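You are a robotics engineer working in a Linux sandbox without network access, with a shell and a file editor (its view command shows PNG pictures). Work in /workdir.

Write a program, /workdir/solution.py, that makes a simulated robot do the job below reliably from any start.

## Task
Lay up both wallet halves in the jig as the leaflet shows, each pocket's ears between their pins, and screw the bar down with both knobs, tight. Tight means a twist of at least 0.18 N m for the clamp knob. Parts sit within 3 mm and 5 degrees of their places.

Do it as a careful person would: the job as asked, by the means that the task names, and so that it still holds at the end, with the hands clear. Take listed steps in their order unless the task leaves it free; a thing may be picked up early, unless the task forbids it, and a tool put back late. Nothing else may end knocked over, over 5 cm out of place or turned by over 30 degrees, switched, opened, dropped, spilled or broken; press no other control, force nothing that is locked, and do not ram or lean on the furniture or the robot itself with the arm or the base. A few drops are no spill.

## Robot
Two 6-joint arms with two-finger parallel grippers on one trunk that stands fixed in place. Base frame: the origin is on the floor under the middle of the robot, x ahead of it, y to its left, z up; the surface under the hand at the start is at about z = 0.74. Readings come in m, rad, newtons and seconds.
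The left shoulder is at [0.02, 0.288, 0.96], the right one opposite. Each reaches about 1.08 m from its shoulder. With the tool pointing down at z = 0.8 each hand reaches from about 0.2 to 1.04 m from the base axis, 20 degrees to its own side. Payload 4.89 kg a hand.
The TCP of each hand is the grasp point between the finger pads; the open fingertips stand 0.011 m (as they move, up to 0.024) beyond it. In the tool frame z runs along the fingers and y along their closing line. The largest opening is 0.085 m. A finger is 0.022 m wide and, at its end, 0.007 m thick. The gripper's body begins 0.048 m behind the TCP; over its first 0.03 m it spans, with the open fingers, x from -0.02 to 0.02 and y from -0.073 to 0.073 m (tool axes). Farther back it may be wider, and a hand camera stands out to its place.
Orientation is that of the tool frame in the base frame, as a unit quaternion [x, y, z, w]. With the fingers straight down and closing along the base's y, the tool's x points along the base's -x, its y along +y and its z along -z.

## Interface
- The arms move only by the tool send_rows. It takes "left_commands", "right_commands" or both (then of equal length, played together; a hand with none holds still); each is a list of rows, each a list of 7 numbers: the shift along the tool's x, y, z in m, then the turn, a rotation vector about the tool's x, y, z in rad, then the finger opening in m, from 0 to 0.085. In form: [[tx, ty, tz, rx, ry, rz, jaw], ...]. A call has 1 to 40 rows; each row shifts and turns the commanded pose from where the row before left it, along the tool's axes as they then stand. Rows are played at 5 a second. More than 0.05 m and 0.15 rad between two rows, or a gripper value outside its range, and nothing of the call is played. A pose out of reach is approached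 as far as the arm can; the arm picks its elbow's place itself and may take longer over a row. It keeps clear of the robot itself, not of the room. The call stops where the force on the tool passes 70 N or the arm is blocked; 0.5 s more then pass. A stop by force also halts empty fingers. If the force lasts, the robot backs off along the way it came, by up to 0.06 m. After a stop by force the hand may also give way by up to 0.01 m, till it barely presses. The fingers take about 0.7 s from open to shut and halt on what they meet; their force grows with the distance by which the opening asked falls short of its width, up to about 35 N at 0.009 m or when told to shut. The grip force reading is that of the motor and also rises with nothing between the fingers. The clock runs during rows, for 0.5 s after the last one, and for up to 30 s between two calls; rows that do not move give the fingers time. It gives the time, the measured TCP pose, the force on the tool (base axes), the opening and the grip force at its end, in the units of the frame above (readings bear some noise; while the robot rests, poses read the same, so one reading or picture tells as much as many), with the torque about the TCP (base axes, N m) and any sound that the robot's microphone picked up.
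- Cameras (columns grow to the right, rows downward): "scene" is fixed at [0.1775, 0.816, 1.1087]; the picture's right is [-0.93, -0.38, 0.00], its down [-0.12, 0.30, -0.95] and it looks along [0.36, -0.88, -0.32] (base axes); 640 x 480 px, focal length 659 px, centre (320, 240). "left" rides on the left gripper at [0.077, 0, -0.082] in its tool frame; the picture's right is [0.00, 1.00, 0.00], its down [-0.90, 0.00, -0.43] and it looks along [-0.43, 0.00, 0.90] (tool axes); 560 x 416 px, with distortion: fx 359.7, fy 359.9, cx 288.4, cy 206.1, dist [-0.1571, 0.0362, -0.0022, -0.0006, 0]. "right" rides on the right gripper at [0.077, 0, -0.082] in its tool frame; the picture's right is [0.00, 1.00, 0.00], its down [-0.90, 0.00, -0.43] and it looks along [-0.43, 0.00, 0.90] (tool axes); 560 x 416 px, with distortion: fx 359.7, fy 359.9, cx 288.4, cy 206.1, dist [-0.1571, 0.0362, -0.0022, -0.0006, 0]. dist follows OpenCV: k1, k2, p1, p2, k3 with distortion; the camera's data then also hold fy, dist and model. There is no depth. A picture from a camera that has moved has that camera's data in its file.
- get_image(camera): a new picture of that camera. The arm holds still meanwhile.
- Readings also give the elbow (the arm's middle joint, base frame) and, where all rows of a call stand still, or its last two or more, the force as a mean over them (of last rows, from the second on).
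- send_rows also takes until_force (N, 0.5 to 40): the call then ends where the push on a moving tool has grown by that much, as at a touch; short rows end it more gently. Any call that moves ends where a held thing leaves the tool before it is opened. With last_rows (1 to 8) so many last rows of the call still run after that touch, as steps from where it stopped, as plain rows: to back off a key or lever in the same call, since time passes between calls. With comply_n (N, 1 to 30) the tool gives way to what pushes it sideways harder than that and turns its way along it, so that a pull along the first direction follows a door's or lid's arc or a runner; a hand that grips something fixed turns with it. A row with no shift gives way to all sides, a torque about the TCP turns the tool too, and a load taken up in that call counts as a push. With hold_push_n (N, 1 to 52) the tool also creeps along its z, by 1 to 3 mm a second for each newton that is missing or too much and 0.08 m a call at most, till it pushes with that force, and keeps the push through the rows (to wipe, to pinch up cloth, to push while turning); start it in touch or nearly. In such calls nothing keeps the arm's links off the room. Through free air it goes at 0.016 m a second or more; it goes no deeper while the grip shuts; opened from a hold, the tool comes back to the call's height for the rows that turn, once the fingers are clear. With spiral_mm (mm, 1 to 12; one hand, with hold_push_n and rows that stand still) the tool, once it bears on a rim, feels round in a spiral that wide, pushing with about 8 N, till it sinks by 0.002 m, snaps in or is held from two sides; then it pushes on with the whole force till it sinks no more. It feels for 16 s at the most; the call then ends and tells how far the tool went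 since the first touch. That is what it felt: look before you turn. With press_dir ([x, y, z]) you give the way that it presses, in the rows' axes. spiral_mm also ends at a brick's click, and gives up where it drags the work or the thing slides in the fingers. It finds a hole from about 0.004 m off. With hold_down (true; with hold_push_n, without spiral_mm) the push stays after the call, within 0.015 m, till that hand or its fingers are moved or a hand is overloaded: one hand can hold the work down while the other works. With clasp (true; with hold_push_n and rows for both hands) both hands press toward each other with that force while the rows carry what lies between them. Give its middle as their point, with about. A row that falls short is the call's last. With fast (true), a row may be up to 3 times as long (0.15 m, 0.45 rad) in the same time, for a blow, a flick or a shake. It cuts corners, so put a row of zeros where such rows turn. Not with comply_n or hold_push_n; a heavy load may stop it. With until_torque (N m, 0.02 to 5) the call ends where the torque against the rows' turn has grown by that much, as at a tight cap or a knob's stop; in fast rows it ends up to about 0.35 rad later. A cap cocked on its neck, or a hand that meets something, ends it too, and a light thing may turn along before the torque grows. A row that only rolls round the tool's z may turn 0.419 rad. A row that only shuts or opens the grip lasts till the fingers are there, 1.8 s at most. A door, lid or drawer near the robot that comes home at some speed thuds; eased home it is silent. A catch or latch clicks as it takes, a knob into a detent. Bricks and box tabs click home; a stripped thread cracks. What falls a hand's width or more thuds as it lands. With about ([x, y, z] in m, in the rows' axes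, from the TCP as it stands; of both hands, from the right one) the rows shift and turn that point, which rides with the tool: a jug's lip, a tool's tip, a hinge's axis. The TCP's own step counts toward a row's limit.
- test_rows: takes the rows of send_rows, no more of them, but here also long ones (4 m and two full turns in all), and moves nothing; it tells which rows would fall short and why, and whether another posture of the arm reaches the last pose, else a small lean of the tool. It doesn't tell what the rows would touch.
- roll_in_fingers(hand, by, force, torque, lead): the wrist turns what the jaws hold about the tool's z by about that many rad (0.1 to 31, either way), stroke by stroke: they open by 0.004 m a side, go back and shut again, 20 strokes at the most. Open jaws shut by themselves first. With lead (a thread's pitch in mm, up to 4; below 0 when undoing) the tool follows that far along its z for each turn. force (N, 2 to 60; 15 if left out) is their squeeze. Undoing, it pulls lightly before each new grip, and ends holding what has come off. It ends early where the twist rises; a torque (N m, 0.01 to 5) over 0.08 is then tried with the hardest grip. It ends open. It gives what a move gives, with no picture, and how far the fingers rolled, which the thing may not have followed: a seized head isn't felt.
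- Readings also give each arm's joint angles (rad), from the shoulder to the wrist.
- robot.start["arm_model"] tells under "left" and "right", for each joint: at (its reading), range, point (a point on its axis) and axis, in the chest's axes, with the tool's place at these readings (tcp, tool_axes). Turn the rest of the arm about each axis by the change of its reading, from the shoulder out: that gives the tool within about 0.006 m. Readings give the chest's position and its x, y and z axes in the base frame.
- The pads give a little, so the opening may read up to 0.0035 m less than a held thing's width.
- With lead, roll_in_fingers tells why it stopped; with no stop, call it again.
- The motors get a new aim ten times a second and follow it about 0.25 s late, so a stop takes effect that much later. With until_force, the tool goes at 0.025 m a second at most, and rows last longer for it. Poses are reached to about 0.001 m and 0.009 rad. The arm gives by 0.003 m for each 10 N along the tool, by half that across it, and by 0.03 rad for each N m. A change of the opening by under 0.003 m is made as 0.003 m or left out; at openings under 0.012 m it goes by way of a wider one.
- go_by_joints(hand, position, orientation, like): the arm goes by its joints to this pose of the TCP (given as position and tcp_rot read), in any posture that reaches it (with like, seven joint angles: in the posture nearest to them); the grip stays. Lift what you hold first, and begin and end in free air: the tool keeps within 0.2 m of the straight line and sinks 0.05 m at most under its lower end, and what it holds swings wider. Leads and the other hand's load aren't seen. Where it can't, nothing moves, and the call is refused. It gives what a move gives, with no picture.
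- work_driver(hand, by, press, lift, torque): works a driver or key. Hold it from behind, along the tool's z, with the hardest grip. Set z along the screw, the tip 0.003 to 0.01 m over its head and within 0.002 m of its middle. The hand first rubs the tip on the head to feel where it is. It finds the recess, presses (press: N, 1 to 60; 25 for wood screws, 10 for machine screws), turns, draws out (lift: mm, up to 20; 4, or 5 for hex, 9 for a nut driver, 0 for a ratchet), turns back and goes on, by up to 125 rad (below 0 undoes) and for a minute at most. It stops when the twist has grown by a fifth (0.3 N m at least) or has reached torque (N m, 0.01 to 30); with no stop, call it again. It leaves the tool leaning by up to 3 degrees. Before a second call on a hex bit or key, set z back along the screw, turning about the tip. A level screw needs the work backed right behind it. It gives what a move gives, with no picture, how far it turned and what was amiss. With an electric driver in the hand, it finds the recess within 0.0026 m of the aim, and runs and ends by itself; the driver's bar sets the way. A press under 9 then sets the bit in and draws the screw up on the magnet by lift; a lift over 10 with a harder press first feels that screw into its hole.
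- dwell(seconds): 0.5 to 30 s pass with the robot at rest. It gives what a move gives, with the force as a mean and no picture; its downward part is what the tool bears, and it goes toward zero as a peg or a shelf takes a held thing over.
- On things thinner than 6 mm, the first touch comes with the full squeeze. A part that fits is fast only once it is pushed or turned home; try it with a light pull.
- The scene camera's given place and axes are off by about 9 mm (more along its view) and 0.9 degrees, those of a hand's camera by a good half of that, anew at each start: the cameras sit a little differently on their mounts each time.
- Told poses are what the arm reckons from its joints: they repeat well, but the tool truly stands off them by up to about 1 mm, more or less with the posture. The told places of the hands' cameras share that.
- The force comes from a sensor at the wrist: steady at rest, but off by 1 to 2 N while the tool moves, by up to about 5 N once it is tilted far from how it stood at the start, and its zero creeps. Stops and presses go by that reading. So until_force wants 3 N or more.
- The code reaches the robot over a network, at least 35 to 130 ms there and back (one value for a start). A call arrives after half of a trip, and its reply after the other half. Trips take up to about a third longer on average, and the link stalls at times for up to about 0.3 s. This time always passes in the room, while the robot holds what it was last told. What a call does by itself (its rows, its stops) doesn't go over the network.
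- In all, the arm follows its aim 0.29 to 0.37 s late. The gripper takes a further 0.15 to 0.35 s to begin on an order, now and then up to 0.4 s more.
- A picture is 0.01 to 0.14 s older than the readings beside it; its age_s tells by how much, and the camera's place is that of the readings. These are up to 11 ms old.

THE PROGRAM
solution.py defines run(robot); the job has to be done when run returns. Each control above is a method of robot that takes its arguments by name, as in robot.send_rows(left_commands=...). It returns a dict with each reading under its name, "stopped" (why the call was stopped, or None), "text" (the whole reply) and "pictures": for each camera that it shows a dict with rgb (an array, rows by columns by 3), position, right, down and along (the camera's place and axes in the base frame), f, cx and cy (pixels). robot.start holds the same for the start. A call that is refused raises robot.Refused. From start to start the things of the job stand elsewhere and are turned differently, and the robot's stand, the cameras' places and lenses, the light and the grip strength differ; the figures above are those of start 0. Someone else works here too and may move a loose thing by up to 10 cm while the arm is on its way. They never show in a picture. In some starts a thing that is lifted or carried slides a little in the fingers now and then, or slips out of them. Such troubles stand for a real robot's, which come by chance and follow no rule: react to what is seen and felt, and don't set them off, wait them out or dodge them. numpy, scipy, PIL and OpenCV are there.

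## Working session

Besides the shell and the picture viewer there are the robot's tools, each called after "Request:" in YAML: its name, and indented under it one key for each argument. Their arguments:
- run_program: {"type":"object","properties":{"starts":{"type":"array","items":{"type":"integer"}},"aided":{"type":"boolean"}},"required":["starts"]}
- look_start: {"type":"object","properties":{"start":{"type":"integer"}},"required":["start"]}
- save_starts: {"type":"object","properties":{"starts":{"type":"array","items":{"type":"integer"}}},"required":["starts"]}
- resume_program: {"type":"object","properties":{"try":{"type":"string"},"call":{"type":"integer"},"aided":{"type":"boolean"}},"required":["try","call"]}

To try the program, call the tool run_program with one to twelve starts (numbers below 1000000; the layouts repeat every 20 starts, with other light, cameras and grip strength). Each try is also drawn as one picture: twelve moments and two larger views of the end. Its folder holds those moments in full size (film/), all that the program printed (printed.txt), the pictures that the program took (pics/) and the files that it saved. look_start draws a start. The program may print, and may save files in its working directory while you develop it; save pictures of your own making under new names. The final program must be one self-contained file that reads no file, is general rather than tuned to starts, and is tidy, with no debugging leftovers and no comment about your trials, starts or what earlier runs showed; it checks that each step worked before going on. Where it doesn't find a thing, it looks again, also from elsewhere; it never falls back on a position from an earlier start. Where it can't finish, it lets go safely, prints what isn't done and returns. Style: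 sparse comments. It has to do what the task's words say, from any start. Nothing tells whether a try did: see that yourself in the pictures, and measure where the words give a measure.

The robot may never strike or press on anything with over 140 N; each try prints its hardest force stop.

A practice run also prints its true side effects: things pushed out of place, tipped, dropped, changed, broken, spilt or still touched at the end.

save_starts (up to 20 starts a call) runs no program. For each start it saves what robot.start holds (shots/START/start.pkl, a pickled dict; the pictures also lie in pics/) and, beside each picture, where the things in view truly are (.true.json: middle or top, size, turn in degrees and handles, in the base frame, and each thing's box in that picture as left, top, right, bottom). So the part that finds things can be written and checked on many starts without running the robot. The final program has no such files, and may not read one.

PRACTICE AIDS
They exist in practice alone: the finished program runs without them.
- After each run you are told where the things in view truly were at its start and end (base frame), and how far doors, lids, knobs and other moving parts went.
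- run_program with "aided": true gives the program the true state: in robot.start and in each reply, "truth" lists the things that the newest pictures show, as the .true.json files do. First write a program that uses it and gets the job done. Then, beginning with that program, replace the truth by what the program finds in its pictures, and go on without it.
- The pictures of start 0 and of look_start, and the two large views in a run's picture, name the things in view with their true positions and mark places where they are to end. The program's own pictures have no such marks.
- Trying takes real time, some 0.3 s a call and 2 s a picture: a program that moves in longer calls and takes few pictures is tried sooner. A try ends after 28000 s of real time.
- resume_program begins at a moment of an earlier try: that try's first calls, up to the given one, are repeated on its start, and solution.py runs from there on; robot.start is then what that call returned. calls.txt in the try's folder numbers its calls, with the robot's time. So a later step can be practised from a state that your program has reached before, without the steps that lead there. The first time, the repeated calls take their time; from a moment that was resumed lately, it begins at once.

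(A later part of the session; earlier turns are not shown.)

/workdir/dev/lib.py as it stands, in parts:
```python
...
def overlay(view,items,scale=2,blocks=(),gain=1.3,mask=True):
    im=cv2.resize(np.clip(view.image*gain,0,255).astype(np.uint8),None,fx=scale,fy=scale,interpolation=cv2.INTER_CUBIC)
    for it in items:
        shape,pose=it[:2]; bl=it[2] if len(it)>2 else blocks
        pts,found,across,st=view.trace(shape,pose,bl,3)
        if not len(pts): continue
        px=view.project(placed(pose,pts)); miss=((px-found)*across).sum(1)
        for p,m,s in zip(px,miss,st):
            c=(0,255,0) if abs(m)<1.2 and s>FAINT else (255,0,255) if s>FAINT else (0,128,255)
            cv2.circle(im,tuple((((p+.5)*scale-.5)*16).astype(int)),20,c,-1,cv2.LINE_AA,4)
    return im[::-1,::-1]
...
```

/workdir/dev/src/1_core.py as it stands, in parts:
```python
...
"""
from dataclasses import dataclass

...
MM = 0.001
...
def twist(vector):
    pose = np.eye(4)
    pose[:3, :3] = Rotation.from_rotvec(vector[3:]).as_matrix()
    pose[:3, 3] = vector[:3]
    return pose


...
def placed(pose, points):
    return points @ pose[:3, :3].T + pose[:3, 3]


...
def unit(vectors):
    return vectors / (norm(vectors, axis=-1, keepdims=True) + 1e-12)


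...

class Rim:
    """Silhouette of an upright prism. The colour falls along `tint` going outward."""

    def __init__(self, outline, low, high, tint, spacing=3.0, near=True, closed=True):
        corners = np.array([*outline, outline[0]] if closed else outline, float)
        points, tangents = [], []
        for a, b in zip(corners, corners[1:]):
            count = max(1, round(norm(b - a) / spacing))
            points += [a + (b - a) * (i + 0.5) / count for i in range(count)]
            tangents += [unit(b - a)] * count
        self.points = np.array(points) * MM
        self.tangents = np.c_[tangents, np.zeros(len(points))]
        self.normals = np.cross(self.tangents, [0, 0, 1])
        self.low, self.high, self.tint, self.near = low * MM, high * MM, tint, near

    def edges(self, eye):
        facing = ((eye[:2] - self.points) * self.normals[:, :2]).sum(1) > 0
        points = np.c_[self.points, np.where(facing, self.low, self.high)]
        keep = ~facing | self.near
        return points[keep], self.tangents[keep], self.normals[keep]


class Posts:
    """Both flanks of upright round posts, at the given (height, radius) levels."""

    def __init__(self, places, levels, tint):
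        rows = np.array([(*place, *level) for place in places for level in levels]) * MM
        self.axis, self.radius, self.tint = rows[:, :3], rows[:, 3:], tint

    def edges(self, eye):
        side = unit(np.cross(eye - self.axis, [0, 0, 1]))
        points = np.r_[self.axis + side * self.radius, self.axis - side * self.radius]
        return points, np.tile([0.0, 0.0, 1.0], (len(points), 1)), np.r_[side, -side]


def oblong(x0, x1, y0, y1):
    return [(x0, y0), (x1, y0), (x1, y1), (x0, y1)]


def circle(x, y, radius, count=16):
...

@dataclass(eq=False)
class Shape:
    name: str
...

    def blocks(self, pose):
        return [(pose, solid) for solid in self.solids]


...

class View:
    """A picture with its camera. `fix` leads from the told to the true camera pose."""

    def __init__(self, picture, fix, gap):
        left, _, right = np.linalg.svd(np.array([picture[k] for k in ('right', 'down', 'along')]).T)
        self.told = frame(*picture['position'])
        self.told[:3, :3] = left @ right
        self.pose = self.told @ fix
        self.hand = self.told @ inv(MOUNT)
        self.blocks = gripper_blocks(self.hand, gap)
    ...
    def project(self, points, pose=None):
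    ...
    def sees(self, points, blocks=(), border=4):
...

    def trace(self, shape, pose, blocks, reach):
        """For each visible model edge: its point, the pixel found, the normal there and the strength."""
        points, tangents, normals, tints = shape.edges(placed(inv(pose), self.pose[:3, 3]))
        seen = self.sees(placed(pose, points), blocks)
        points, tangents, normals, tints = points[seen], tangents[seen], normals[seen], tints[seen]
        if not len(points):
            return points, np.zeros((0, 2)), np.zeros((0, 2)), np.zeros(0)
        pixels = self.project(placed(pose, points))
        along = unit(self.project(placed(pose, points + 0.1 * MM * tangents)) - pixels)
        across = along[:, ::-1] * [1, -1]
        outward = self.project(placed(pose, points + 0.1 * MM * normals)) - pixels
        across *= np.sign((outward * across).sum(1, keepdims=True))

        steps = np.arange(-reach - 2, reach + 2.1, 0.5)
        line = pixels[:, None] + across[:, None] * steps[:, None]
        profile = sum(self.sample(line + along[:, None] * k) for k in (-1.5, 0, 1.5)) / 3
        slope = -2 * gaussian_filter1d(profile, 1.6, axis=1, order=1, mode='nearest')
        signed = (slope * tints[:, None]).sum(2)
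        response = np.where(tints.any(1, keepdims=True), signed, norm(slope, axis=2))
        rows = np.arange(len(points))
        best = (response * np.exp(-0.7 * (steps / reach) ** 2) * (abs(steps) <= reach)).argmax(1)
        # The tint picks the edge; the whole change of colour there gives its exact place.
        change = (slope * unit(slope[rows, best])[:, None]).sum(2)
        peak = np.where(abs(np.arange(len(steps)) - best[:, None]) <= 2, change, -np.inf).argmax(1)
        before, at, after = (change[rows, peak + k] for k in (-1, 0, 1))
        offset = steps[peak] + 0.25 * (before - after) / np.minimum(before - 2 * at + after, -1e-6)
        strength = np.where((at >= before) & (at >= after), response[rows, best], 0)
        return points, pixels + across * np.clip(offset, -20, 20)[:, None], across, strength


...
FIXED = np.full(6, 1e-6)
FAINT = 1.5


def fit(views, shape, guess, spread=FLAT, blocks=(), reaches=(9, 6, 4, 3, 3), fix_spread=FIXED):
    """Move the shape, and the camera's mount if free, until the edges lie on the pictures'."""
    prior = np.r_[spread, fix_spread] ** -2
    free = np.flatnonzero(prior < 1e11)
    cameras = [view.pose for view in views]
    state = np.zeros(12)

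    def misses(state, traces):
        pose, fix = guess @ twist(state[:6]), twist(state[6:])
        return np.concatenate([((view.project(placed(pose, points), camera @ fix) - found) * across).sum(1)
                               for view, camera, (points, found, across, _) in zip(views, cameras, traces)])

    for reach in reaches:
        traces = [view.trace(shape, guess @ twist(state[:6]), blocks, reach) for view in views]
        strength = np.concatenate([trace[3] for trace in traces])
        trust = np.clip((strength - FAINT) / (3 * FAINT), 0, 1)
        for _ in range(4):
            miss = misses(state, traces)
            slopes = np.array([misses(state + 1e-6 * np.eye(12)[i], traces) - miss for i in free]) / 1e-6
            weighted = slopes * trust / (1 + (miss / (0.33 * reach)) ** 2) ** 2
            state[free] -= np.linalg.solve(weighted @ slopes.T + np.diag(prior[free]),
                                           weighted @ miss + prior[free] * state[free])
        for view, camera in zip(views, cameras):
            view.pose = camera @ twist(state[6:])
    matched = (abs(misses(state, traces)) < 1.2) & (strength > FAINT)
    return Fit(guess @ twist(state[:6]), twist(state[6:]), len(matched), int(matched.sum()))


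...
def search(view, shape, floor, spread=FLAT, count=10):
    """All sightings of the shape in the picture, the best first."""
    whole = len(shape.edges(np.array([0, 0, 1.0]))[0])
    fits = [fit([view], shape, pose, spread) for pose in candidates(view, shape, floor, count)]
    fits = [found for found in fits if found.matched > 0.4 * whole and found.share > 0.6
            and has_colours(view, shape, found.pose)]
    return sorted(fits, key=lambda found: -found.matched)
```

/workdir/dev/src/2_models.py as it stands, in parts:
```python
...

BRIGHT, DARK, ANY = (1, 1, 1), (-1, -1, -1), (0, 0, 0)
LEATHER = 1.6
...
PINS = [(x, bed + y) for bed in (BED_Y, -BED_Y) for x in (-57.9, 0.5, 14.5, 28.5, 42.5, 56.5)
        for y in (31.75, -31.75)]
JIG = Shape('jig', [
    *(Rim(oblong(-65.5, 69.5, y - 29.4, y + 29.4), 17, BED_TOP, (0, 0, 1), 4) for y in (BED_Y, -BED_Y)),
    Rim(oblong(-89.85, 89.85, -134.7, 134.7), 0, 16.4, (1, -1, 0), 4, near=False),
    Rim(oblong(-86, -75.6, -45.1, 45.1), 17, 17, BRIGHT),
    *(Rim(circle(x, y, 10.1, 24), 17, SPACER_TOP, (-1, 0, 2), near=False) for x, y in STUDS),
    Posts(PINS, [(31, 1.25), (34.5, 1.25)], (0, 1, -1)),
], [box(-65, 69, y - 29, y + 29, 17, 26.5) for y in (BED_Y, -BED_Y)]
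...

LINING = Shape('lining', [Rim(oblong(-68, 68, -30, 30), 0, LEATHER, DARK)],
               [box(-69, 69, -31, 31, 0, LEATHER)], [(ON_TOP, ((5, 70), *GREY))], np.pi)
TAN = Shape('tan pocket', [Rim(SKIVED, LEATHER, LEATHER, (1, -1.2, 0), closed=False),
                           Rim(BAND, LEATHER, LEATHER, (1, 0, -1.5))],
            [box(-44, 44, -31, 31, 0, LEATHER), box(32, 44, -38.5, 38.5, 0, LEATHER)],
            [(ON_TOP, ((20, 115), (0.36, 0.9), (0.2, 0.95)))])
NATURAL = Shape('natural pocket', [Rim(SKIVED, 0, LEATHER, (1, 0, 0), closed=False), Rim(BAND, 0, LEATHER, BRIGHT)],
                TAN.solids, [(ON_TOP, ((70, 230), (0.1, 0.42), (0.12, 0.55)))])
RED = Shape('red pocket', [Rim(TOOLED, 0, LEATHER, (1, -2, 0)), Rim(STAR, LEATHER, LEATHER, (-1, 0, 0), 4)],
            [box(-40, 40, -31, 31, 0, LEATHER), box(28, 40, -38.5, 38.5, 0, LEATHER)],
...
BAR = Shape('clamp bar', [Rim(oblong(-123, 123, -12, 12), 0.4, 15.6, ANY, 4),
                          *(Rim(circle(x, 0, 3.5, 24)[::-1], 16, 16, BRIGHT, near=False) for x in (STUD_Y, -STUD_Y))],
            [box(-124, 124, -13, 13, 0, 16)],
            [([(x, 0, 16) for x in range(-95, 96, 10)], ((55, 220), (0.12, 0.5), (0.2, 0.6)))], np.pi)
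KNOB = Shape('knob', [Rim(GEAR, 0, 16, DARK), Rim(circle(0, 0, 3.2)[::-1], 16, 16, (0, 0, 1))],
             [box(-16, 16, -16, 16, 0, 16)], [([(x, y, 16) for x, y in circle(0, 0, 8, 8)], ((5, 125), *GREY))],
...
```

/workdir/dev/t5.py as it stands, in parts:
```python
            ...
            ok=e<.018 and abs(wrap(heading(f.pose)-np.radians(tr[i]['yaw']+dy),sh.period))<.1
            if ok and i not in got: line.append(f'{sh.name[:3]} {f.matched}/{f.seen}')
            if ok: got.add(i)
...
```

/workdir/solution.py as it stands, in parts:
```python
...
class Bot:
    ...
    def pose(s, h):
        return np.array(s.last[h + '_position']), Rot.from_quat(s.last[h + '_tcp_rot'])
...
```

```bash
cd /workdir/dev; python - <<'E'
s=open('src/1_core.py').read()
a=s.index('class Rim:'); b=s.index('def oblong')
s=s[:a]+'''class Rim:
    """Silhouette of an upright prism, counterclockwise. Going outward, the colour falls along `tint`."""

    def __init__(self, outline, low, high, tint, spacing=3.0, near=True, closed=True):
        corners = np.array([*outline, outline[0]] if closed else outline, float)
        points, tangents = [], []
        for a, b in zip(corners, corners[1:]):
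            count = max(1, round(norm(b - a) / spacing))
            points += [a + (b - a) * (i + 0.5) / count for i in range(count)]
            tangents += [unit(b - a)] * count
        self.points = np.array(points) * MM
        self.tangents = np.c_[tangents, np.zeros(len(points))]
        self.normals = np.cross(self.tangents, [0, 0, 1])
        self.sides = np.rint(np.arctan2(self.normals[:, 1], self.normals[:, 0]) * 2 / np.pi + 0.01) % 4
        if np.ptp(corners, axis=0).max() < 27:
            self.sides[:] = 0
        self.low, self.high, self.tint, self.near = low * MM, high * MM, tint, near

    def edges(self, eye):
        facing = ((eye[:2] - self.points) * self.normals[:, :2]).sum(1) > 0
        points = np.c_[self.points, np.where(facing, self.low, self.high)]
        return [column[~facing | self.near] for column in (points, self.tangents, self.normals, self.sides)]


class Posts:
    """Both flanks of upright round posts, at the given heights."""

    def __init__(self, places, radius, heights, tint):
        self.axes = np.array([(*place, z) for place in places for z in heights]) * MM
        self.radius, self.tint = radius * MM, tint

    def edges(self, eye):
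        flank = unit(np.cross(eye - self.axes, [0, 0, 1]))
        normals = np.r_[flank, -flank]
        points = np.r_[self.axes, self.axes] + normals * self.radius
        return [points, np.tile([0.0, 0.0, 1.0], (len(points), 1)), normals, np.zeros(len(points))]


'''+s[b:]
a=s.index('    def edges(self, eye):\n        """Points'); b=s.index('    def blocks(self, pose)')
s=s[:a]+'''    def edges(self, eye):
        """Points, tangents, outward normals, side numbers and tints of the edges seen from `eye`."""
        rows = []
        for i, feature in enumerate(self.features):
            points, tangents, normals, sides = feature.edges(eye)
            rows.append((points, tangents, normals, sides + 4 * i, np.tile(feature.tint, (len(points), 1))))
        return [np.concatenate(column) for column in zip(*rows)]

'''+s[b:]
a=s.index('    def trace('); b=s.index('        pixels = self.project(placed(pose, points))\n        along')
s=s[:a]+'''    def trace(self, shape, pose, blocks, reach):
        """Look for each visible edge point of the shape within `reach` pixels of where it should be."""
        columns = shape.edges(placed(inv(pose), self.pose[:3, 3]))
        seen = self.sees(placed(pose, columns[0]), blocks)
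        points, tangents, normals, sides, tints = (column[seen] for column in columns)
        if not len(points):
            return Trace(points, sides, points[:, :2], points[:, :2], sides)
'''+s[b:]
s=s.replace("return points, pixels + across * np.clip(offset, -20, 20)[:, None], across, strength","return Trace(points, sides, pixels + across * np.clip(offset, -20, 20)[:, None], across, strength)")
s=s.replace("class View:\n","Trace = namedtuple('Trace', 'points sides pixels across strength')\n\n\nclass View:\n")
s=s.replace("from dataclasses","from collections import namedtuple\nfrom dataclasses")
a=s.index('@dataclass\nclass Fit'); b=s.index('FLAT = ')
s=s[:a]+'''# quality is the share of edge points found, averaged over the shape's sides.
Fit = namedtuple('Fit', 'pose fix quality matched')

'''+s[b:]
s=s.replace('''        return np.concatenate([((view.project(placed(pose, points), camera @ fix) - found) * across).sum(1)
                               for view, camera, (points, found, across, _) in zip(views, cameras, traces)])''','''        return np.concatenate([((view.project(placed(pose, t.points), camera @ fix) - t.pixels) * t.across).sum(1)
                               for view, camera, t in zip(views, cameras, traces)])''')
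s=s.replace("trace[3] for trace","trace.strength for trace").replace("FAINT = 1.5\n","").replace("np.clip((strength - FAINT) / (3 * FAINT), 0, 1)","np.clip((strength - 1) / 2, 0, 1)").replace("strength > FAINT","strength > 1")
s=s.replace('''    return Fit(guess @ twist(state[:6]), twist(state[6:]), len(matched), int(matched.sum()))''','''    sides = np.concatenate([trace.sides for trace in traces])
    shares = [matched[sides == side].mean() for side in set(sides) if (sides == side).sum() >= 5]
    return Fit(guess @ twist(state[:6]), twist(state[6:]), np.mean(shares or [0]), matched.sum())''')
s=s.replace('''found.matched > 0.4 * whole and found.share > 0.6''','''found.matched > 0.4 * whole and found.quality > 0.6''').replace("key=lambda found: -found.matched","key=lambda found: -found.quality")
open('src/1_core.py','w').write(s)
s=open('src/2_models.py').read()
s=s.replace("BRIGHT, DARK, ANY = (1, 1, 1), (-1, -1, -1), (0, 0, 0)","""def tint(red, green, blue, faintest):
    \"\"\"Weights of the colour channels, scaled by the faintest change per pixel that counts as an edge.\"\"\"
    return unit(np.array([red, green, blue], float)) / faintest


ANY = np.zeros(3)""")
s=s.replace("BED_TOP, (0, 0, 1), 4)","BED_TOP, tint(0, 0, 1, 3), 4)").replace("16.4, (1, -1, 0), 4","16.4, tint(1, -1, 0, 1), 4").replace("17, 17, BRIGHT)","17, 17, tint(1, 1, 1, 6))").replace("SPACER_TOP, (-1, 0, 2)","SPACER_TOP, tint(-1, 0, 2, 1.5)")
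s=s.replace("Posts(PINS, [(31, 1.25), (34.5, 1.25)], (0, 1, -1))","Posts(PINS, 1.25, (31, 34.5), tint(0, 1, -1, 1.5))")
s=s.replace("0, LEATHER, DARK)","0, LEATHER, tint(-1, -1, -1, 3))").replace("(1, -1.2, 0)","tint(1, -1.2, 0, 1)").replace("(1, 0, -1.5)","tint(1, 0.3, -1.3, 1)").replace("LEATHER, (1, 0, 0)","LEATHER, tint(1, 0, 0, 2)").replace("LEATHER, BRIGHT)","LEATHER, tint(1, 1, 1, 2.5))").replace("(1, -2, 0)","tint(1, -2, 0, 1.5)").replace("(-1, 0, 0), 4","tint(-1, 0, 0, 3), 4").replace("16, 16, BRIGHT","16, 16, tint(1, 1, 1, 8)").replace("0, 16, DARK","0, 16, tint(-1, -1, -1, 3)").replace("16, 16, (0, 0, 1)","16, 16, tint(0, 0, 1, 2)")
open('src/2_models.py','w').write(s)
s=open('src/1_core.py').read()
s=s.replace("signed, norm(slope, axis=2))","signed, norm(slope, axis=2) / 2.5)")
open('src/1_core.py','w').write(s)
s=open('lib.py').read()
s=s.replace("pts,found,across,st=view","pts,_,found,across,st=view").replace("s>FAINT","s>1")
open('lib.py','w').write(s)
E
sed -i 's/{f.matched}\/{f.seen}/{f.quality:.2f}/g' t5.py;  export OMP_NUM_THREADS=1 OPENBLAS_NUM_THREADS=1; time (python t5.py 0 1 2 3 4 5 6 7 8 9 > /tmp/o1 & python t5.py 10 11 12 13 14 15 16 17 18 19 > /tmp/o2; wait); cat /tmp/o1 /tmp/o2
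```

```text
0 right lin 1.00, FALSE-lin 0.85 e24, FALSE-lin 0.73 e293, FALSE-lin 0.61 e294, red 1.00, cla 0.84, kno 0.90
0 left jig 0.78, lin 1.00, FALSE-lin 0.66 e27, tan 1.00, tan 1.00, nat 0.98, FALSE-nat 0.61 e378, red 1.00, kno 0.90
1 right lin 1.00, FALSE-lin 0.83 e22, FALSE-lin 0.68 e286, FALSE-lin 0.65 e286, cla 0.94, FALSE-cla 0.60 e32, MISS-kno vis0.61
1 left jig 0.94, FALSE-lin 0.74 e277, FALSE-lin 0.67 e277, MISS-lin vis0.67, red 1.00, kno 0.98
2 right lin 1.00, FALSE-lin 0.65 e27, FALSE-lin 0.64 e32, tan 1.00, tan 0.99, nat 0.99, FALSE-nat 0.65 e55, red 1.00, cla 0.99, kno 0.90
2 left jig 0.92, lin 0.88, FALSE-lin 0.81 e28, tan 1.00, tan 1.00, nat 0.99, FALSE-nat 0.73 e44, red 1.00, kno 0.87
3 right lin 1.00, FALSE-lin 0.64 e26, FALSE-lin 0.64 e26, FALSE-lin 0.62 e31, nat 0.99, red 1.00, cla 0.97, kno 0.88
3 left jig 0.71, lin 1.00, FALSE-lin 0.72 e330, FALSE-lin 0.71 e326, FALSE-lin 0.68 e19, FALSE-lin 0.62 e23, tan 1.00, tan 1.00, nat 0.98, red 1.00, kno 0.93
4 right jig 0.71, lin 1.00, FALSE-lin 0.65 e24, tan 1.00, tan 1.00, nat 0.99, red 1.00, FALSE-cla 0.81 e19, MISS-cla vis0.88, kno 0.92
4 left jig 0.86, lin 0.89, FALSE-lin 0.63 e24, tan 0.99, tan 0.99, nat 0.99, red 1.00, kno 0.95, MISS-kno vis1.00
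5 right lin 1.00, FALSE-lin 0.64 e29, FALSE-nat 0.60 e483, red 1.00, cla 1.00, kno 0.88
5 left jig 0.88
6 right lin 1.00, FALSE-lin 0.64 e29, tan 1.00, tan 1.00, FALSE-tan 0.85 e109, nat 1.00, FALSE-nat 0.65 e42, red 1.00, cla 0.98, FALSE-cla 0.64 e26, FALSE-cla 0.63 e26, kno 0.88
6 left jig 0.89, lin 0.74, FALSE-lin 0.73 e387, red 1.00, kno 0.98
7 right jig 0.74, lin 0.90, FALSE-lin 0.65 e29, tan 1.00, tan 1.00, nat 0.98, red 1.00, FALSE-red 0.60 e10, cla 0.97, FALSE-cla 0.72 e23, kno 0.88
7 left lin 0.95, FALSE-lin 0.65 e20, FALSE-lin 0.61 e28, tan 1.00, tan 1.00, nat 0.99, red 1.00, kno 0.92
8 right lin 1.00, FALSE-lin 0.65 e26, FALSE-lin 0.65 e26, red 1.00, cla 1.00, kno 0.90
8 left jig 0.72, lin 0.96, FALSE-lin 0.68 e319, tan 1.00, tan 1.00, nat 0.99, FALSE-nat 0.68 e167, red 1.00, kno 0.93, kno 0.72
9 right lin 1.00, FALSE-lin 0.62 e27, FALSE-lin 0.62 e27, red 1.00, cla 1.00, kno 0.88
9 left jig 0.77, FALSE-lin 0.79 e370, red 1.00, kno 0.89
10 right lin 1.00, FALSE-lin 0.82 e34, cla 0.95
10 left 
11 right lin 1.00, FALSE-lin 0.64 e37, FALSE-lin 0.60 e23, tan 1.00, tan 0.99, nat 0.98, FALSE-nat 0.67 e52, red 1.00, cla 0.97, kno 0.92
11 left lin 1.00, FALSE-lin 0.60 e36, red 1.00, kno 0.90
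12 right MISS-jig vis0.63, lin 1.00, FALSE-lin 0.66 e29, FALSE-lin 0.62 e289, tan 1.00, tan 1.00, nat 0.96, red 1.00, cla 0.94, kno 0.92
12 left jig 0.98, lin 0.76, FALSE-lin 0.67 e25, FALSE-lin 0.63 e302, FALSE-lin 0.61 e25, red 1.00, kno 0.97
13 right lin 1.00, cla 0.97
13 left jig 0.77, lin 0.91, FALSE-lin 0.62 e273, tan 1.00, red 1.00, kno 0.95
14 right lin 1.00, red 1.00, cla 0.99, FALSE-cla 0.65 e25, kno 0.90
14 left jig 0.91, lin 0.95, FALSE-lin 0.64 e22, red 1.00, kno 1.00
15 right lin 1.00, FALSE-lin 0.64 e30, FALSE-lin 0.64 e30, red 1.00, cla 0.99, kno 0.93
15 left jig 0.85, FALSE-lin 0.71 e407, FALSE-lin 0.71 e409, tan 1.00, nat 0.99, red 1.00, kno 0.90
16 right lin 1.00, FALSE-lin 0.62 e32, FALSE-lin 0.62 e24, red 1.00, cla 1.00, kno 0.98
16 left jig 0.79, lin 1.00, tan 1.00, tan 1.00, nat 0.98, red 1.00, kno 0.92
17 right lin 1.00, FALSE-lin 0.64 e28, FALSE-lin 0.64 e28, FALSE-lin 0.61 e30, nat 0.99, red 1.00, cla 0.97, kno 0.90
17 left lin 1.00, MISS-kno vis0.69
18 right lin 1.00, FALSE-lin 0.72 e25, FALSE-lin 0.65 e302, FALSE-lin 0.61 e32, tan 1.00, tan 1.00, nat 0.99, FALSE-nat 0.61 e55, red 1.00, cla 0.96, FALSE-cla 0.62 e22, kno 0.90
18 left jig 0.81, FALSE-lin 0.74 e318, FALSE-lin 0.74 e318, FALSE-lin 0.73 e320, tan 1.00, tan 0.99, nat 0.98, FALSE-nat 0.78 e163, red 0.98, kno 0.82
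19 right MISS-jig vis0.63, lin 1.00, FALSE-lin 0.67 e27, tan 1.00, tan 1.00, nat 0.96, red 1.00, cla 1.00, FALSE-cla 0.66 e22, kno 0.92
19 left jig 0.87, red 0.99, kno 0.93
real	4m43.215s
user	9m6.216s
sys	0m5.045s
```

```bash
cd /workdir; sed -n '/^def run/,$p' runs/009_start12/solution.py; cut -c1-200 runs/009_start12/printed.txt | head -40; sed -n '/^def run/,$p' runs/010_start12/solution.py; cut -c1-200 runs/010_start12/printed.txt | head -60;  sed -n '/^def run/,$p' runs/007_start12/solution.py; cut -c1-220 runs/007_start12/printed.txt | head -60
```

```text
def run(robot):
    b = Bot(robot)
    h = 'right'
    b.show(h, robot.dwell(seconds=2), 'dwell')
    b.grip(h, 0.0)
    for i in range(30):
        o = robot.send_rows(right_commands=[[0,0,0,0,0,.04,0.]] + [[0,0,0,0,0,0,0.]]*4)
        b.show(h, o, 'turn')
        print('   ', [t['yaw'] for t in o['truth'] if t['name'] == 'clamp knob'])
        if 'crack' in o['text']: break
    print(o['text'])
    b.grip(h, .05); o = b.pic(h); print([t for t in o['truth'] if t['name'] in ('clamp knob', 'wallet jig')])
dwell right [0.6014, -0.0896, 0.8222] [-0.116, 0.993, 0.009, 0.006] None F [-0.1, -0.7, 0.1] [0.11, -0.01, -0.04] 0.0432 0.1 []
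grip right [0.6014, -0.0896, 0.8223] [-0.116, 0.993, 0.009, 0.006] None F [-0.3, 0.3, 0.3] [-0.2, -0.14, 0.01] 0.028 28.8 []
turn right [0.6014, -0.0896, 0.8222] [-0.102, 0.995, 0.009, 0.006] None F [-0.2, -0.1, 0.0] [-0.13, -0.1, 0.14] 0.028 29.0 []
    [-93.0, -123.0]
turn right [0.6013, -0.0896, 0.8222] [-0.079, 0.997, 0.01, 0.006] None F [0.0, -1.4, 0.9] [-0.06, 0.06, 0.24] 0.0284 29.0 []
    [-93.0, -123.0]
turn right [0.6013, -0.0896, 0.8222] [-0.06, 0.998, 0.009, 0.006] None F [0.4, -0.7, -0.3] [-0.23, 0.01, 0.21] 0.0284 28.5 []
    [-93.0, -125.0]
turn right [0.6013, -0.0896, 0.8221] [-0.041, 0.999, 0.01, 0.006] None F [0.9, 0.7, -0.1] [-0.05, -0.1, 0.36] 0.0284 29.1 []
    [-93.0, -126.0]
turn right [0.6012, -0.0896, 0.8221] [-0.023, 1.0, 0.009, 0.006] None F [-0.4, -2.0, 0.9] [0.06, 0.07, 0.23] 0.0284 28.5 []
    [-93.0, -128.0]
turn right [0.6012, -0.0896, 0.822] [-0.002, 1.0, 0.01, 0.005] None F [-0.2, -0.1, 0.0] [0.29, -0.03, 0.14] 0.0288 28.4 []
    [-93.0, -129.0]
turn right [0.6012, -0.0896, 0.822] [0.017, 1.0, 0.01, 0.005] None F [-0.3, -0.8, 0.7] [-0.18, 0.06, 0.23] 0.0288 29.0 []
    [-93.0, -129.0]
turn right [0.6012, -0.0895, 0.8219] [0.039, 0.999, 0.01, 0.005] None F [-0.7, 0.5, 0.3] [0.21, -0.05, 0.15] 0.0288 28.9 []
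    [-93.0, -129.0]
turn right [0.6011, -0.0896, 0.8218] [0.061, 0.998, 0.011, 0.004] None F [1.5, 0.3, 0.0] [-0.2, 0.06, 0.2] 0.0288 29.0 []
    [-93.0, -130.0]
turn right [0.6011, -0.0895, 0.8218] [0.082, 0.997, 0.01, 0.004] None F [0.3, 0.7, 0.3] [-0.36, 0.03, 0.15] 0.0288 28.9 []
    [-93.0, -130.0]
turn right [0.6011, -0.0895, 0.8217] [0.101, 0.995, 0.011, 0.003] None F [-1.1, -0.4, 0.2] [0.26, -0.02, 0.05] 0.0288 29.0 []
    [-93.0, -130.0]
turn right [0.6009, -0.0895, 0.8218] [0.122, 0.993, 0.011, 0.003] None F [-0.3, 0.6, 0.0] [-0.26, 0.04, 0.09] 0.0288 28.6 []
    [-93.0, -131.0]
turn right [0.6011, -0.0895, 0.8218] [0.143, 0.99, 0.01, 0.004] None F [0.6, -0.8, 0.8] [-0.12, 0.07, 0.09] 0.0288 28.9 []
    [-93.0, -131.0]
turn right [0.6009, -0.0895, 0.8218] [0.16, 0.987, 0.011, 0.003] None F [1.0, 1.0, 0.0] [-0.1, -0.04, 0.18] 0.0288 28.7 []
    [-93.0, -131.0]
turn right [0.6007, -0.0894, 0.8218] [0.184, 0.983, 0.01, 0.003] None F [-1.3, -0.5, -0.3] [-0.01, 0.07, -0.11] 0.0284 29.0 []
    [-93.0, -131.0]
turn right [0.6011, -0.0895, 0.8219] [0.2, 0.98, 0.01, 0.003] None F [-1.6, -0.8, -0.1] [0.24, -0.03, 0.02] 0.0284 28.3 []
    [-93.0, -131.0]
turn right [0.6011, -0.0895, 0.822] [0.219, 0.976, 0.011, 0.001] None F [-1.0, 0.1, -0.2] [0.12, -0.05, 0.08] 0.028 29.0 []
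    [-93.0, -131.0]
turn right [0.6008, -0.0896, 0.822] [0.238, 0.971, 0.01, 0.001] None F [-0.2, 0.6, 0.1] [-0.23, 0.15, 0.15] 0.028 29.0 []
    [-93.0, -131.0]
turn right [0.6008, -0.0897, 0.822] [0.256, 0.967, 0.009, 0.0] None F [-0.7, -0.1, 0.4] [0.1, -0.2, 0.22] 0.0284 29.1 []
    [-93.0, -132.0]
def run(robot):
    b = Bot(robot)
    h = 'right'
    o = robot.roll_in_fingers(hand=h, by=6.28, force=15, torque=.3, lead=1.0); b.show(h, o, 'roll')
    o = robot.send_rows(right_commands=[[0,0,0,0,0,-.39,.044]] * 2); b.show(h, o, 'back')
    o = b.pic(h); print([t for t in o['truth'] if t['name'] in ('clamp knob', 'wallet jig')])
    b.grip(h, 0.0)
    for i in range(26):
        o = robot.send_rows(right_commands=[[0,0,0,0,0,.2 if i < 5 else .07,0.]] + [[0,0,0,0,0,0,0.]]*2)
        T = [robot.send_rows(right_commands=[[0,0,0,0,0,0,0.]])['right_ft_torque'][2] for k in range(6)]
        q = o['right_tcp_rot']
        print(round(np.degrees(-2 * np.arctan2(q[0], q[1])), 1), [t['yaw'] for t in o['truth'] if t['name'] == 'clamp knob'], round(np.mean(T), 3), T, o['right_finger_gap'], o['right_mean force'])
    b.grip(h, .05); o = b.pic(h); print([t for t in o['truth'] if t['name'] in ('clamp knob', 'wallet jig')])
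roll right [0.6015, -0.0892, 0.822] [0.752, 0.659, 0.011, 0.001] None F [-0.2, 0.0, -0.1] [0.0, -0.02, -0.03] 0.044 0.0 ['fingers rolled: 6.283', 'strokes: 3']
back right [0.6016, -0.0891, 0.8221] [0.445, 0.896, 0.008, 0.005] None F [-0.7, 0.3, -0.4] [-0.05, -0.1, -0.03] 0.044 0.0 []
[{'name': 'wallet jig', 'centre': [0.625, 0.02, 0.77], 'size': [0.27, 0.18, 0.06], 'yaw': -90.0, 'tilt': 0, 'foot_top_z': [0.74, 0.8]}, {'name': 'clamp knob', 'centre': [0.584, 0.227, 0.757], 'size': 
grip right [0.6012, -0.0893, 0.8221] [0.445, 0.896, 0.007, 0.005] None F [-3.0, -1.0, 0.4] [0.0, -0.13, -0.02] 0.028 27.9 []
-64.3 [-93.0, -18.0] 0.013 [-0.01, 0.01, 0.02, 0.02, 0.01, 0.03] 0.028 [-1.17, -0.98, 0.07]
-75.7 [-93.0, -29.0] -0.01 [-0.02, -0.01, 0.0, 0.0, -0.01, -0.02] 0.028 [0.55, 0.24, -0.14]
-87.0 [-93.0, -41.0] -0.005 [0.0, -0.02, 0.0, -0.02, 0.01, 0.0] 0.028 [0.28, 0.28, 0.27]
-98.8 [-93.0, -52.0] 0.0 [0.0, 0.0, -0.01, 0.01, -0.01, 0.01] 0.028 [0.18, 0.06, -0.31]
-110.0 [-93.0, -64.0] -0.005 [0.0, -0.01, -0.01, 0.01, -0.01, -0.01] 0.028 [-0.11, -0.33, 0.16]
-114.0 [-93.0, -68.0] -0.007 [-0.01, 0.0, -0.01, -0.01, 0.0, -0.01] 0.028 [0.42, 0.35, 0.21]
-118.2 [-93.0, -72.0] -0.012 [-0.03, -0.01, 0.0, -0.01, -0.01, -0.01] 0.028 [-0.2, 0.05, 0.3]
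-122.0 [-93.0, -76.0] 0.008 [0.01, 0.01, 0.01, 0.01, 0.01, 0.0] 0.028 [-0.51, 0.03, 0.04]
-126.1 [-93.0, -80.0] -0.023 [-0.03, -0.03, -0.03, -0.01, -0.02, -0.02] 0.028 [-0.11, 0.16, -0.49]
-130.1 [-93.0, -84.0] -0.007 [0.0, -0.01, 0.0, -0.01, -0.01, -0.01] 0.028 [-0.23, 0.18, 0.16]
-134.1 [-93.0, -88.0] 0.0 [0.0, 0.0, 0.0, 0.0, 0.0, 0.0] 0.028 [-0.33, 0.02, 0.25]
-137.9 [-93.0, -92.0] 0.015 [0.02, 0.02, 0.01, 0.02, 0.01, 0.01] 0.028 [-0.6, -0.19, 0.1]
-141.9 [-93.0, -96.0] 0.015 [0.02, 0.01, 0.02, 0.01, 0.01, 0.02] 0.028 [-0.11, 0.05, 0.12]
-146.0 [-93.0, -100.0] 0.015 [0.02, 0.01, 0.0, 0.02, 0.02, 0.02] 0.028 [0.26, -0.23, -0.51]
-149.7 [-93.0, -104.0] 0.028 [0.02, 0.04, 0.05, 0.06, 0.05, -0.05] 0.028 [-0.16, 0.35, 0.07]
-153.7 [-93.0, -108.0] 0.072 [0.19, 0.11, 0.03, 0.09, 0.02, -0.01] 0.028 [-0.26, 0.25, -0.14]
-155.9 [-93.0, -110.0] 0.027 [0.06, 0.02, 0.02, 0.02, -0.01, 0.05] 0.028 [-1.03, 2.41, 0.48]
Traceback (most recent call last):
  File "solution.py", line 52, in run
    print(round(np.degrees(-2 * np.arctan2(q[0], q[1])), 1), [t['yaw'] for t in o['truth'] if t['name'] == 'clamp knob'], round(np.mean(T), 3), T, o['right_finger_gap'], o['right_mean force'])
                                                                                                                                                                          ~^^^^^^^^^^^^^^^^^^^^
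KeyError: 'right_mean force'
def run(robot):
    b = Bot(robot) if 'left_position' in robot.start else None
    h = 'right'; b.jaw[h] = .014
    zg = .752 + tip(.024); R = down(np.pi / 2); q = at(.625, .02, 0, -.0225, 0)
    b.cmd[h] = (np.array([*q, zg - .749 + .775 + .028]), R)
    zp = zg - .749 + .775
    for dz in (.026, .025, .024, .023, .022, .021, .02, .018, .015, .01, .005, .002, .001, 0, -.001):
        o = b.move(h, [*q, zp + dz], R, step=.002, still=3)
        if o[h + '_force'][2] > 20: return
    b.grip(h, .04)
    b.move(h, [*q, .9], R); o = b.pic(h)
    print([t for t in o['truth'] if t['name'] == 'clamp bar'])
    g = (.603, -.186); R = down(np.radians(-1)); zg = .753 + tip(.028)
    b.move(h, [*g, .85], R, jaw=.05); b.pic(h)
    b.move(h, [*g, zg], R, step=.02); b.pic(h)
    b.grip(h, .02); b.pic(h)
    b.move(h, [*g, .86], R, step=.02); b.pic(h)
    q = at(.625, .02, 0, -.0225, -.11); R = down(0); zp = zg - .749 + .8
    b.move(h, [*q, .86], R); b.pic(h)
    b.move(h, [*q, zp + .005], R, step=.01, still=2); b.pic(h)
    for dz in (.002, .001, 0, -.001, -.002, -.003, -.004, -.005):
        o = b.move(h, [*q, zp + dz], R, step=.002, still=3)
        if o[h + '_force'][2] > 5: break
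    o = b.pic(h)
    print([t for t in o['truth'] if t['name'] == 'clamp knob'])
right to [0.6025 0.02   0.8282] err [0.4 0.8 0.2] [ 1. -4.  1.] [0.5, -0.4, 0.4] [0.07, 0.07, 0.0] 0.024 26.6 []
right to [0.6025 0.02   0.8272] err [0.4 0.6 0.1] [ 1. -4.  1.] [0.2, -0.6, -0.3] [0.09, 0.03, -0.01] 0.024 27.0 []
right to [0.6025 0.02   0.8262] err [ 0.5  0.7 -0.1] [ 1. -4.  1.] [0.5, -0.7, -0.4] [0.1, 0.07, -0.01] 0.024 25.6 []
right to [0.6025 0.02   0.8252] err [0.5 0.7 0.2] [ 1. -4.  1.] [0.1, 0.0, -0.7] [0.0, 0.02, -0.03] 0.024 26.5 []
right to [0.6025 0.02   0.8242] err [0.3 0.8 0. ] [ 1. -4.  1.] [-0.1, -0.1, -0.4] [0.04, -0.03, -0.03] 0.024 27.0 []
right to [0.6025 0.02   0.8232] err [0.3 0.9 0.2] [ 1. -4.  1.] [-0.3, -0.5, -0.8] [0.09, -0.05, -0.02] 0.024 26.9 []
right to [0.6025 0.02   0.8222] err [0.4 0.8 0.2] [ 1. -4.  1.] [-0.3, -0.3, 0.2] [0.06, -0.04, -0.02] 0.024 26.6 []
right to [0.6025 0.02   0.8202] err [0.6 0.8 0.2] [ 1. -4.  1.] [0.2, -0.4, 0.2] [0.07, 0.01, -0.02] 0.024 26.7 []
right to [0.6025 0.02   0.8172] err [0.5 0.8 0.2] [ 1. -4.  1.] [-0.3, 0.0, -0.1] [0.0, -0.04, -0.03] 0.024 26.4 []
right to [0.6025 0.02   0.8122] err [0.5 0.8 0. ] [ 1. -4.  1.] [0.2, -0.4, 0.0] [0.08, 0.02, -0.02] 0.024 25.9 []
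right to [0.6025 0.02   0.8072] err [ 0.7  0.9 -0.2] [ 1. -4.  1.] [0.5, -0.5, -0.2] [0.08, 0.07, -0.02] 0.024 26.4 []
right to [0.6025 0.02   0.8042] err [ 0.3  0.8 -0.3] [ 1. -4.  1.] [-0.2, -0.2, 0.2] [0.02, -0.04, 0.01] 0.024 26.8 []
right to [0.6025 0.02   0.8032] err [ 0.5  0.6 -0.1] [ 1. -4.  1.] [0.1, -0.2, -0.1] [0.05, 0.0, 0.01] 0.024 26.5 []
right to [0.6025 0.02   0.8022] err [0.4 0.7 0.8] [ 3. -6.  1.] [0.2, 0.6, 2.2] [0.21, 0.02, 0.09] 0.024 26.6 []
right to [0.6025 0.02   0.8012] err [0.4 0.7 1.8] [ 3. -6.  1.] [-0.3, 0.0, 5.5] [-0.19, 0.05, 0.06] 0.024 26.5 []
grip right [0.6028, 0.0206, 0.803] [-0.707, 0.708, 0.001, 0.003] None F [0.1, -0.3, 0.0] [0.05, 0.01, 0.01] 0.04 0.1 []
right to [0.6025 0.02   0.9   ] err [0.7 0.8 0.2] [ 3. -6.  1.] [-0.1, -0.5, -0.1] [0.11, -0.02, -0.02] 0.04 0.1 []
[{'name': 'clamp bar', 'centre': [0.604, 0.021, 0.784], 'size': [0.246, 0.024, 0.016], 'yaw': -90.0, 'tilt': 0, 'foot_top_z': [0.775, 0.792]}]
right to [ 0.603 -0.186  0.85 ] err [ 0.   0.5 -0.5] [-6. -2. -1.] [-0.2, -0.3, -0.1] [0.05, -0.02, -0.01] 0.05 0.1 []
right to [ 0.603  -0.186   0.7769] err [ 0.1  0.7 -0.5] [-4.  0. -3.] [0.3, -0.6, 0.7] [0.12, 0.04, -0.01] 0.05 0.1 []
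grip right [0.6031, -0.1854, 0.7763] [0.007, 1.0, 0.002, 0.0] None F [0.2, -0.7, 0.7] [0.12, 0.02, -0.01] 0.0288 28.4 []
right to [ 0.603 -0.186  0.86 ] err [-0.5  0.4 -0.6] [-4.  0. -3.] [-0.3, -0.1, -0.9] [0.02, -0.03, -0.04] 0.0288 28.3 []
right to [ 0.6025 -0.09    0.86  ] err [ 0.4  0.  -0.6] [4. 2. 0.] [0.0, -0.4, 0.0] [0.08, -0.04, -0.02] 0.0288 28.7 []
right to [ 0.6025 -0.09    0.8329] err [ 0.3  0.5 -0.4] [2. 2. 0.] [-0.3, 0.1, 0.4] [0.0, -0.06, -0.04] 0.0288 28.1 []
right to [ 0.6025 -0.09    0.8299] err [ 0.3  0.4 -0.4] [2. 2. 0.] [-0.1, 0.1, 0.2] [0.0, -0.02, -0.02] 0.0288 28.3 []
right to [ 0.6025 -0.09    0.8289] err [ 0.1  0.5 -0.6] [2. 2. 0.] [0.0, -0.3, -0.1] [0.05, 0.01, -0.02] 0.0288 28.4 []
right to [ 0.6025 -0.09    0.8279] err [ 0.1  0.2 -0.6] [2. 2. 0.] [-0.3, 0.2, -0.2] [-0.02, -0.03, -0.02] 0.0288 28.9 []
right to [ 0.6025 -0.09    0.8269] err [ 0.3  0.5 -0.6] [2. 0. 0.] [0.1, 0.5, -0.2] [0.05, 0.01, -0.01] 0.0288 28.0 []
right to [ 0.6025 -0.09    0.8259] err [ 0.3  0.5 -1.1] [0. 2. 0.] [-0.1, 0.7, -1.0] [0.08, -0.03, -0.03] 0.0288 28.3 []
right to [ 0.6025 -0.09    0.8249] err [ 0.3  0.5 -0.1] [0. 2. 0.] [-0.7, 0.0, 0.1] [0.06, -0.07, -0.03] 0.0288 27.7 []
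right to [ 0.6025 -0.09    0.8239] err [0.3 0.5 0.9] [0. 2. 0.] [-0.8, -0.3, 2.9] [0.09, -0.03, -0.02] 0.0288 28.5 []
right to [ 0.6025 -0.09    0.8229] err [0.3 0.5 1.9] [0. 2. 0.] [-1.5, -0.7, 4.9] [0.08, -0.03, -0.02] 0.0288 28.6 []
[{'name': 'clamp knob', 'centre': [0.584, 0.227, 0.757], 'size': [0.029, 0.029, 0.016], 'yaw': -93.0, 'tilt': 0, 'foot_top_z': [0.749, 0.765]}, {'name': 'clamp knob', 'centre': [0.603, -0.09, 0.805], 'size': [0.029, 0.02
```

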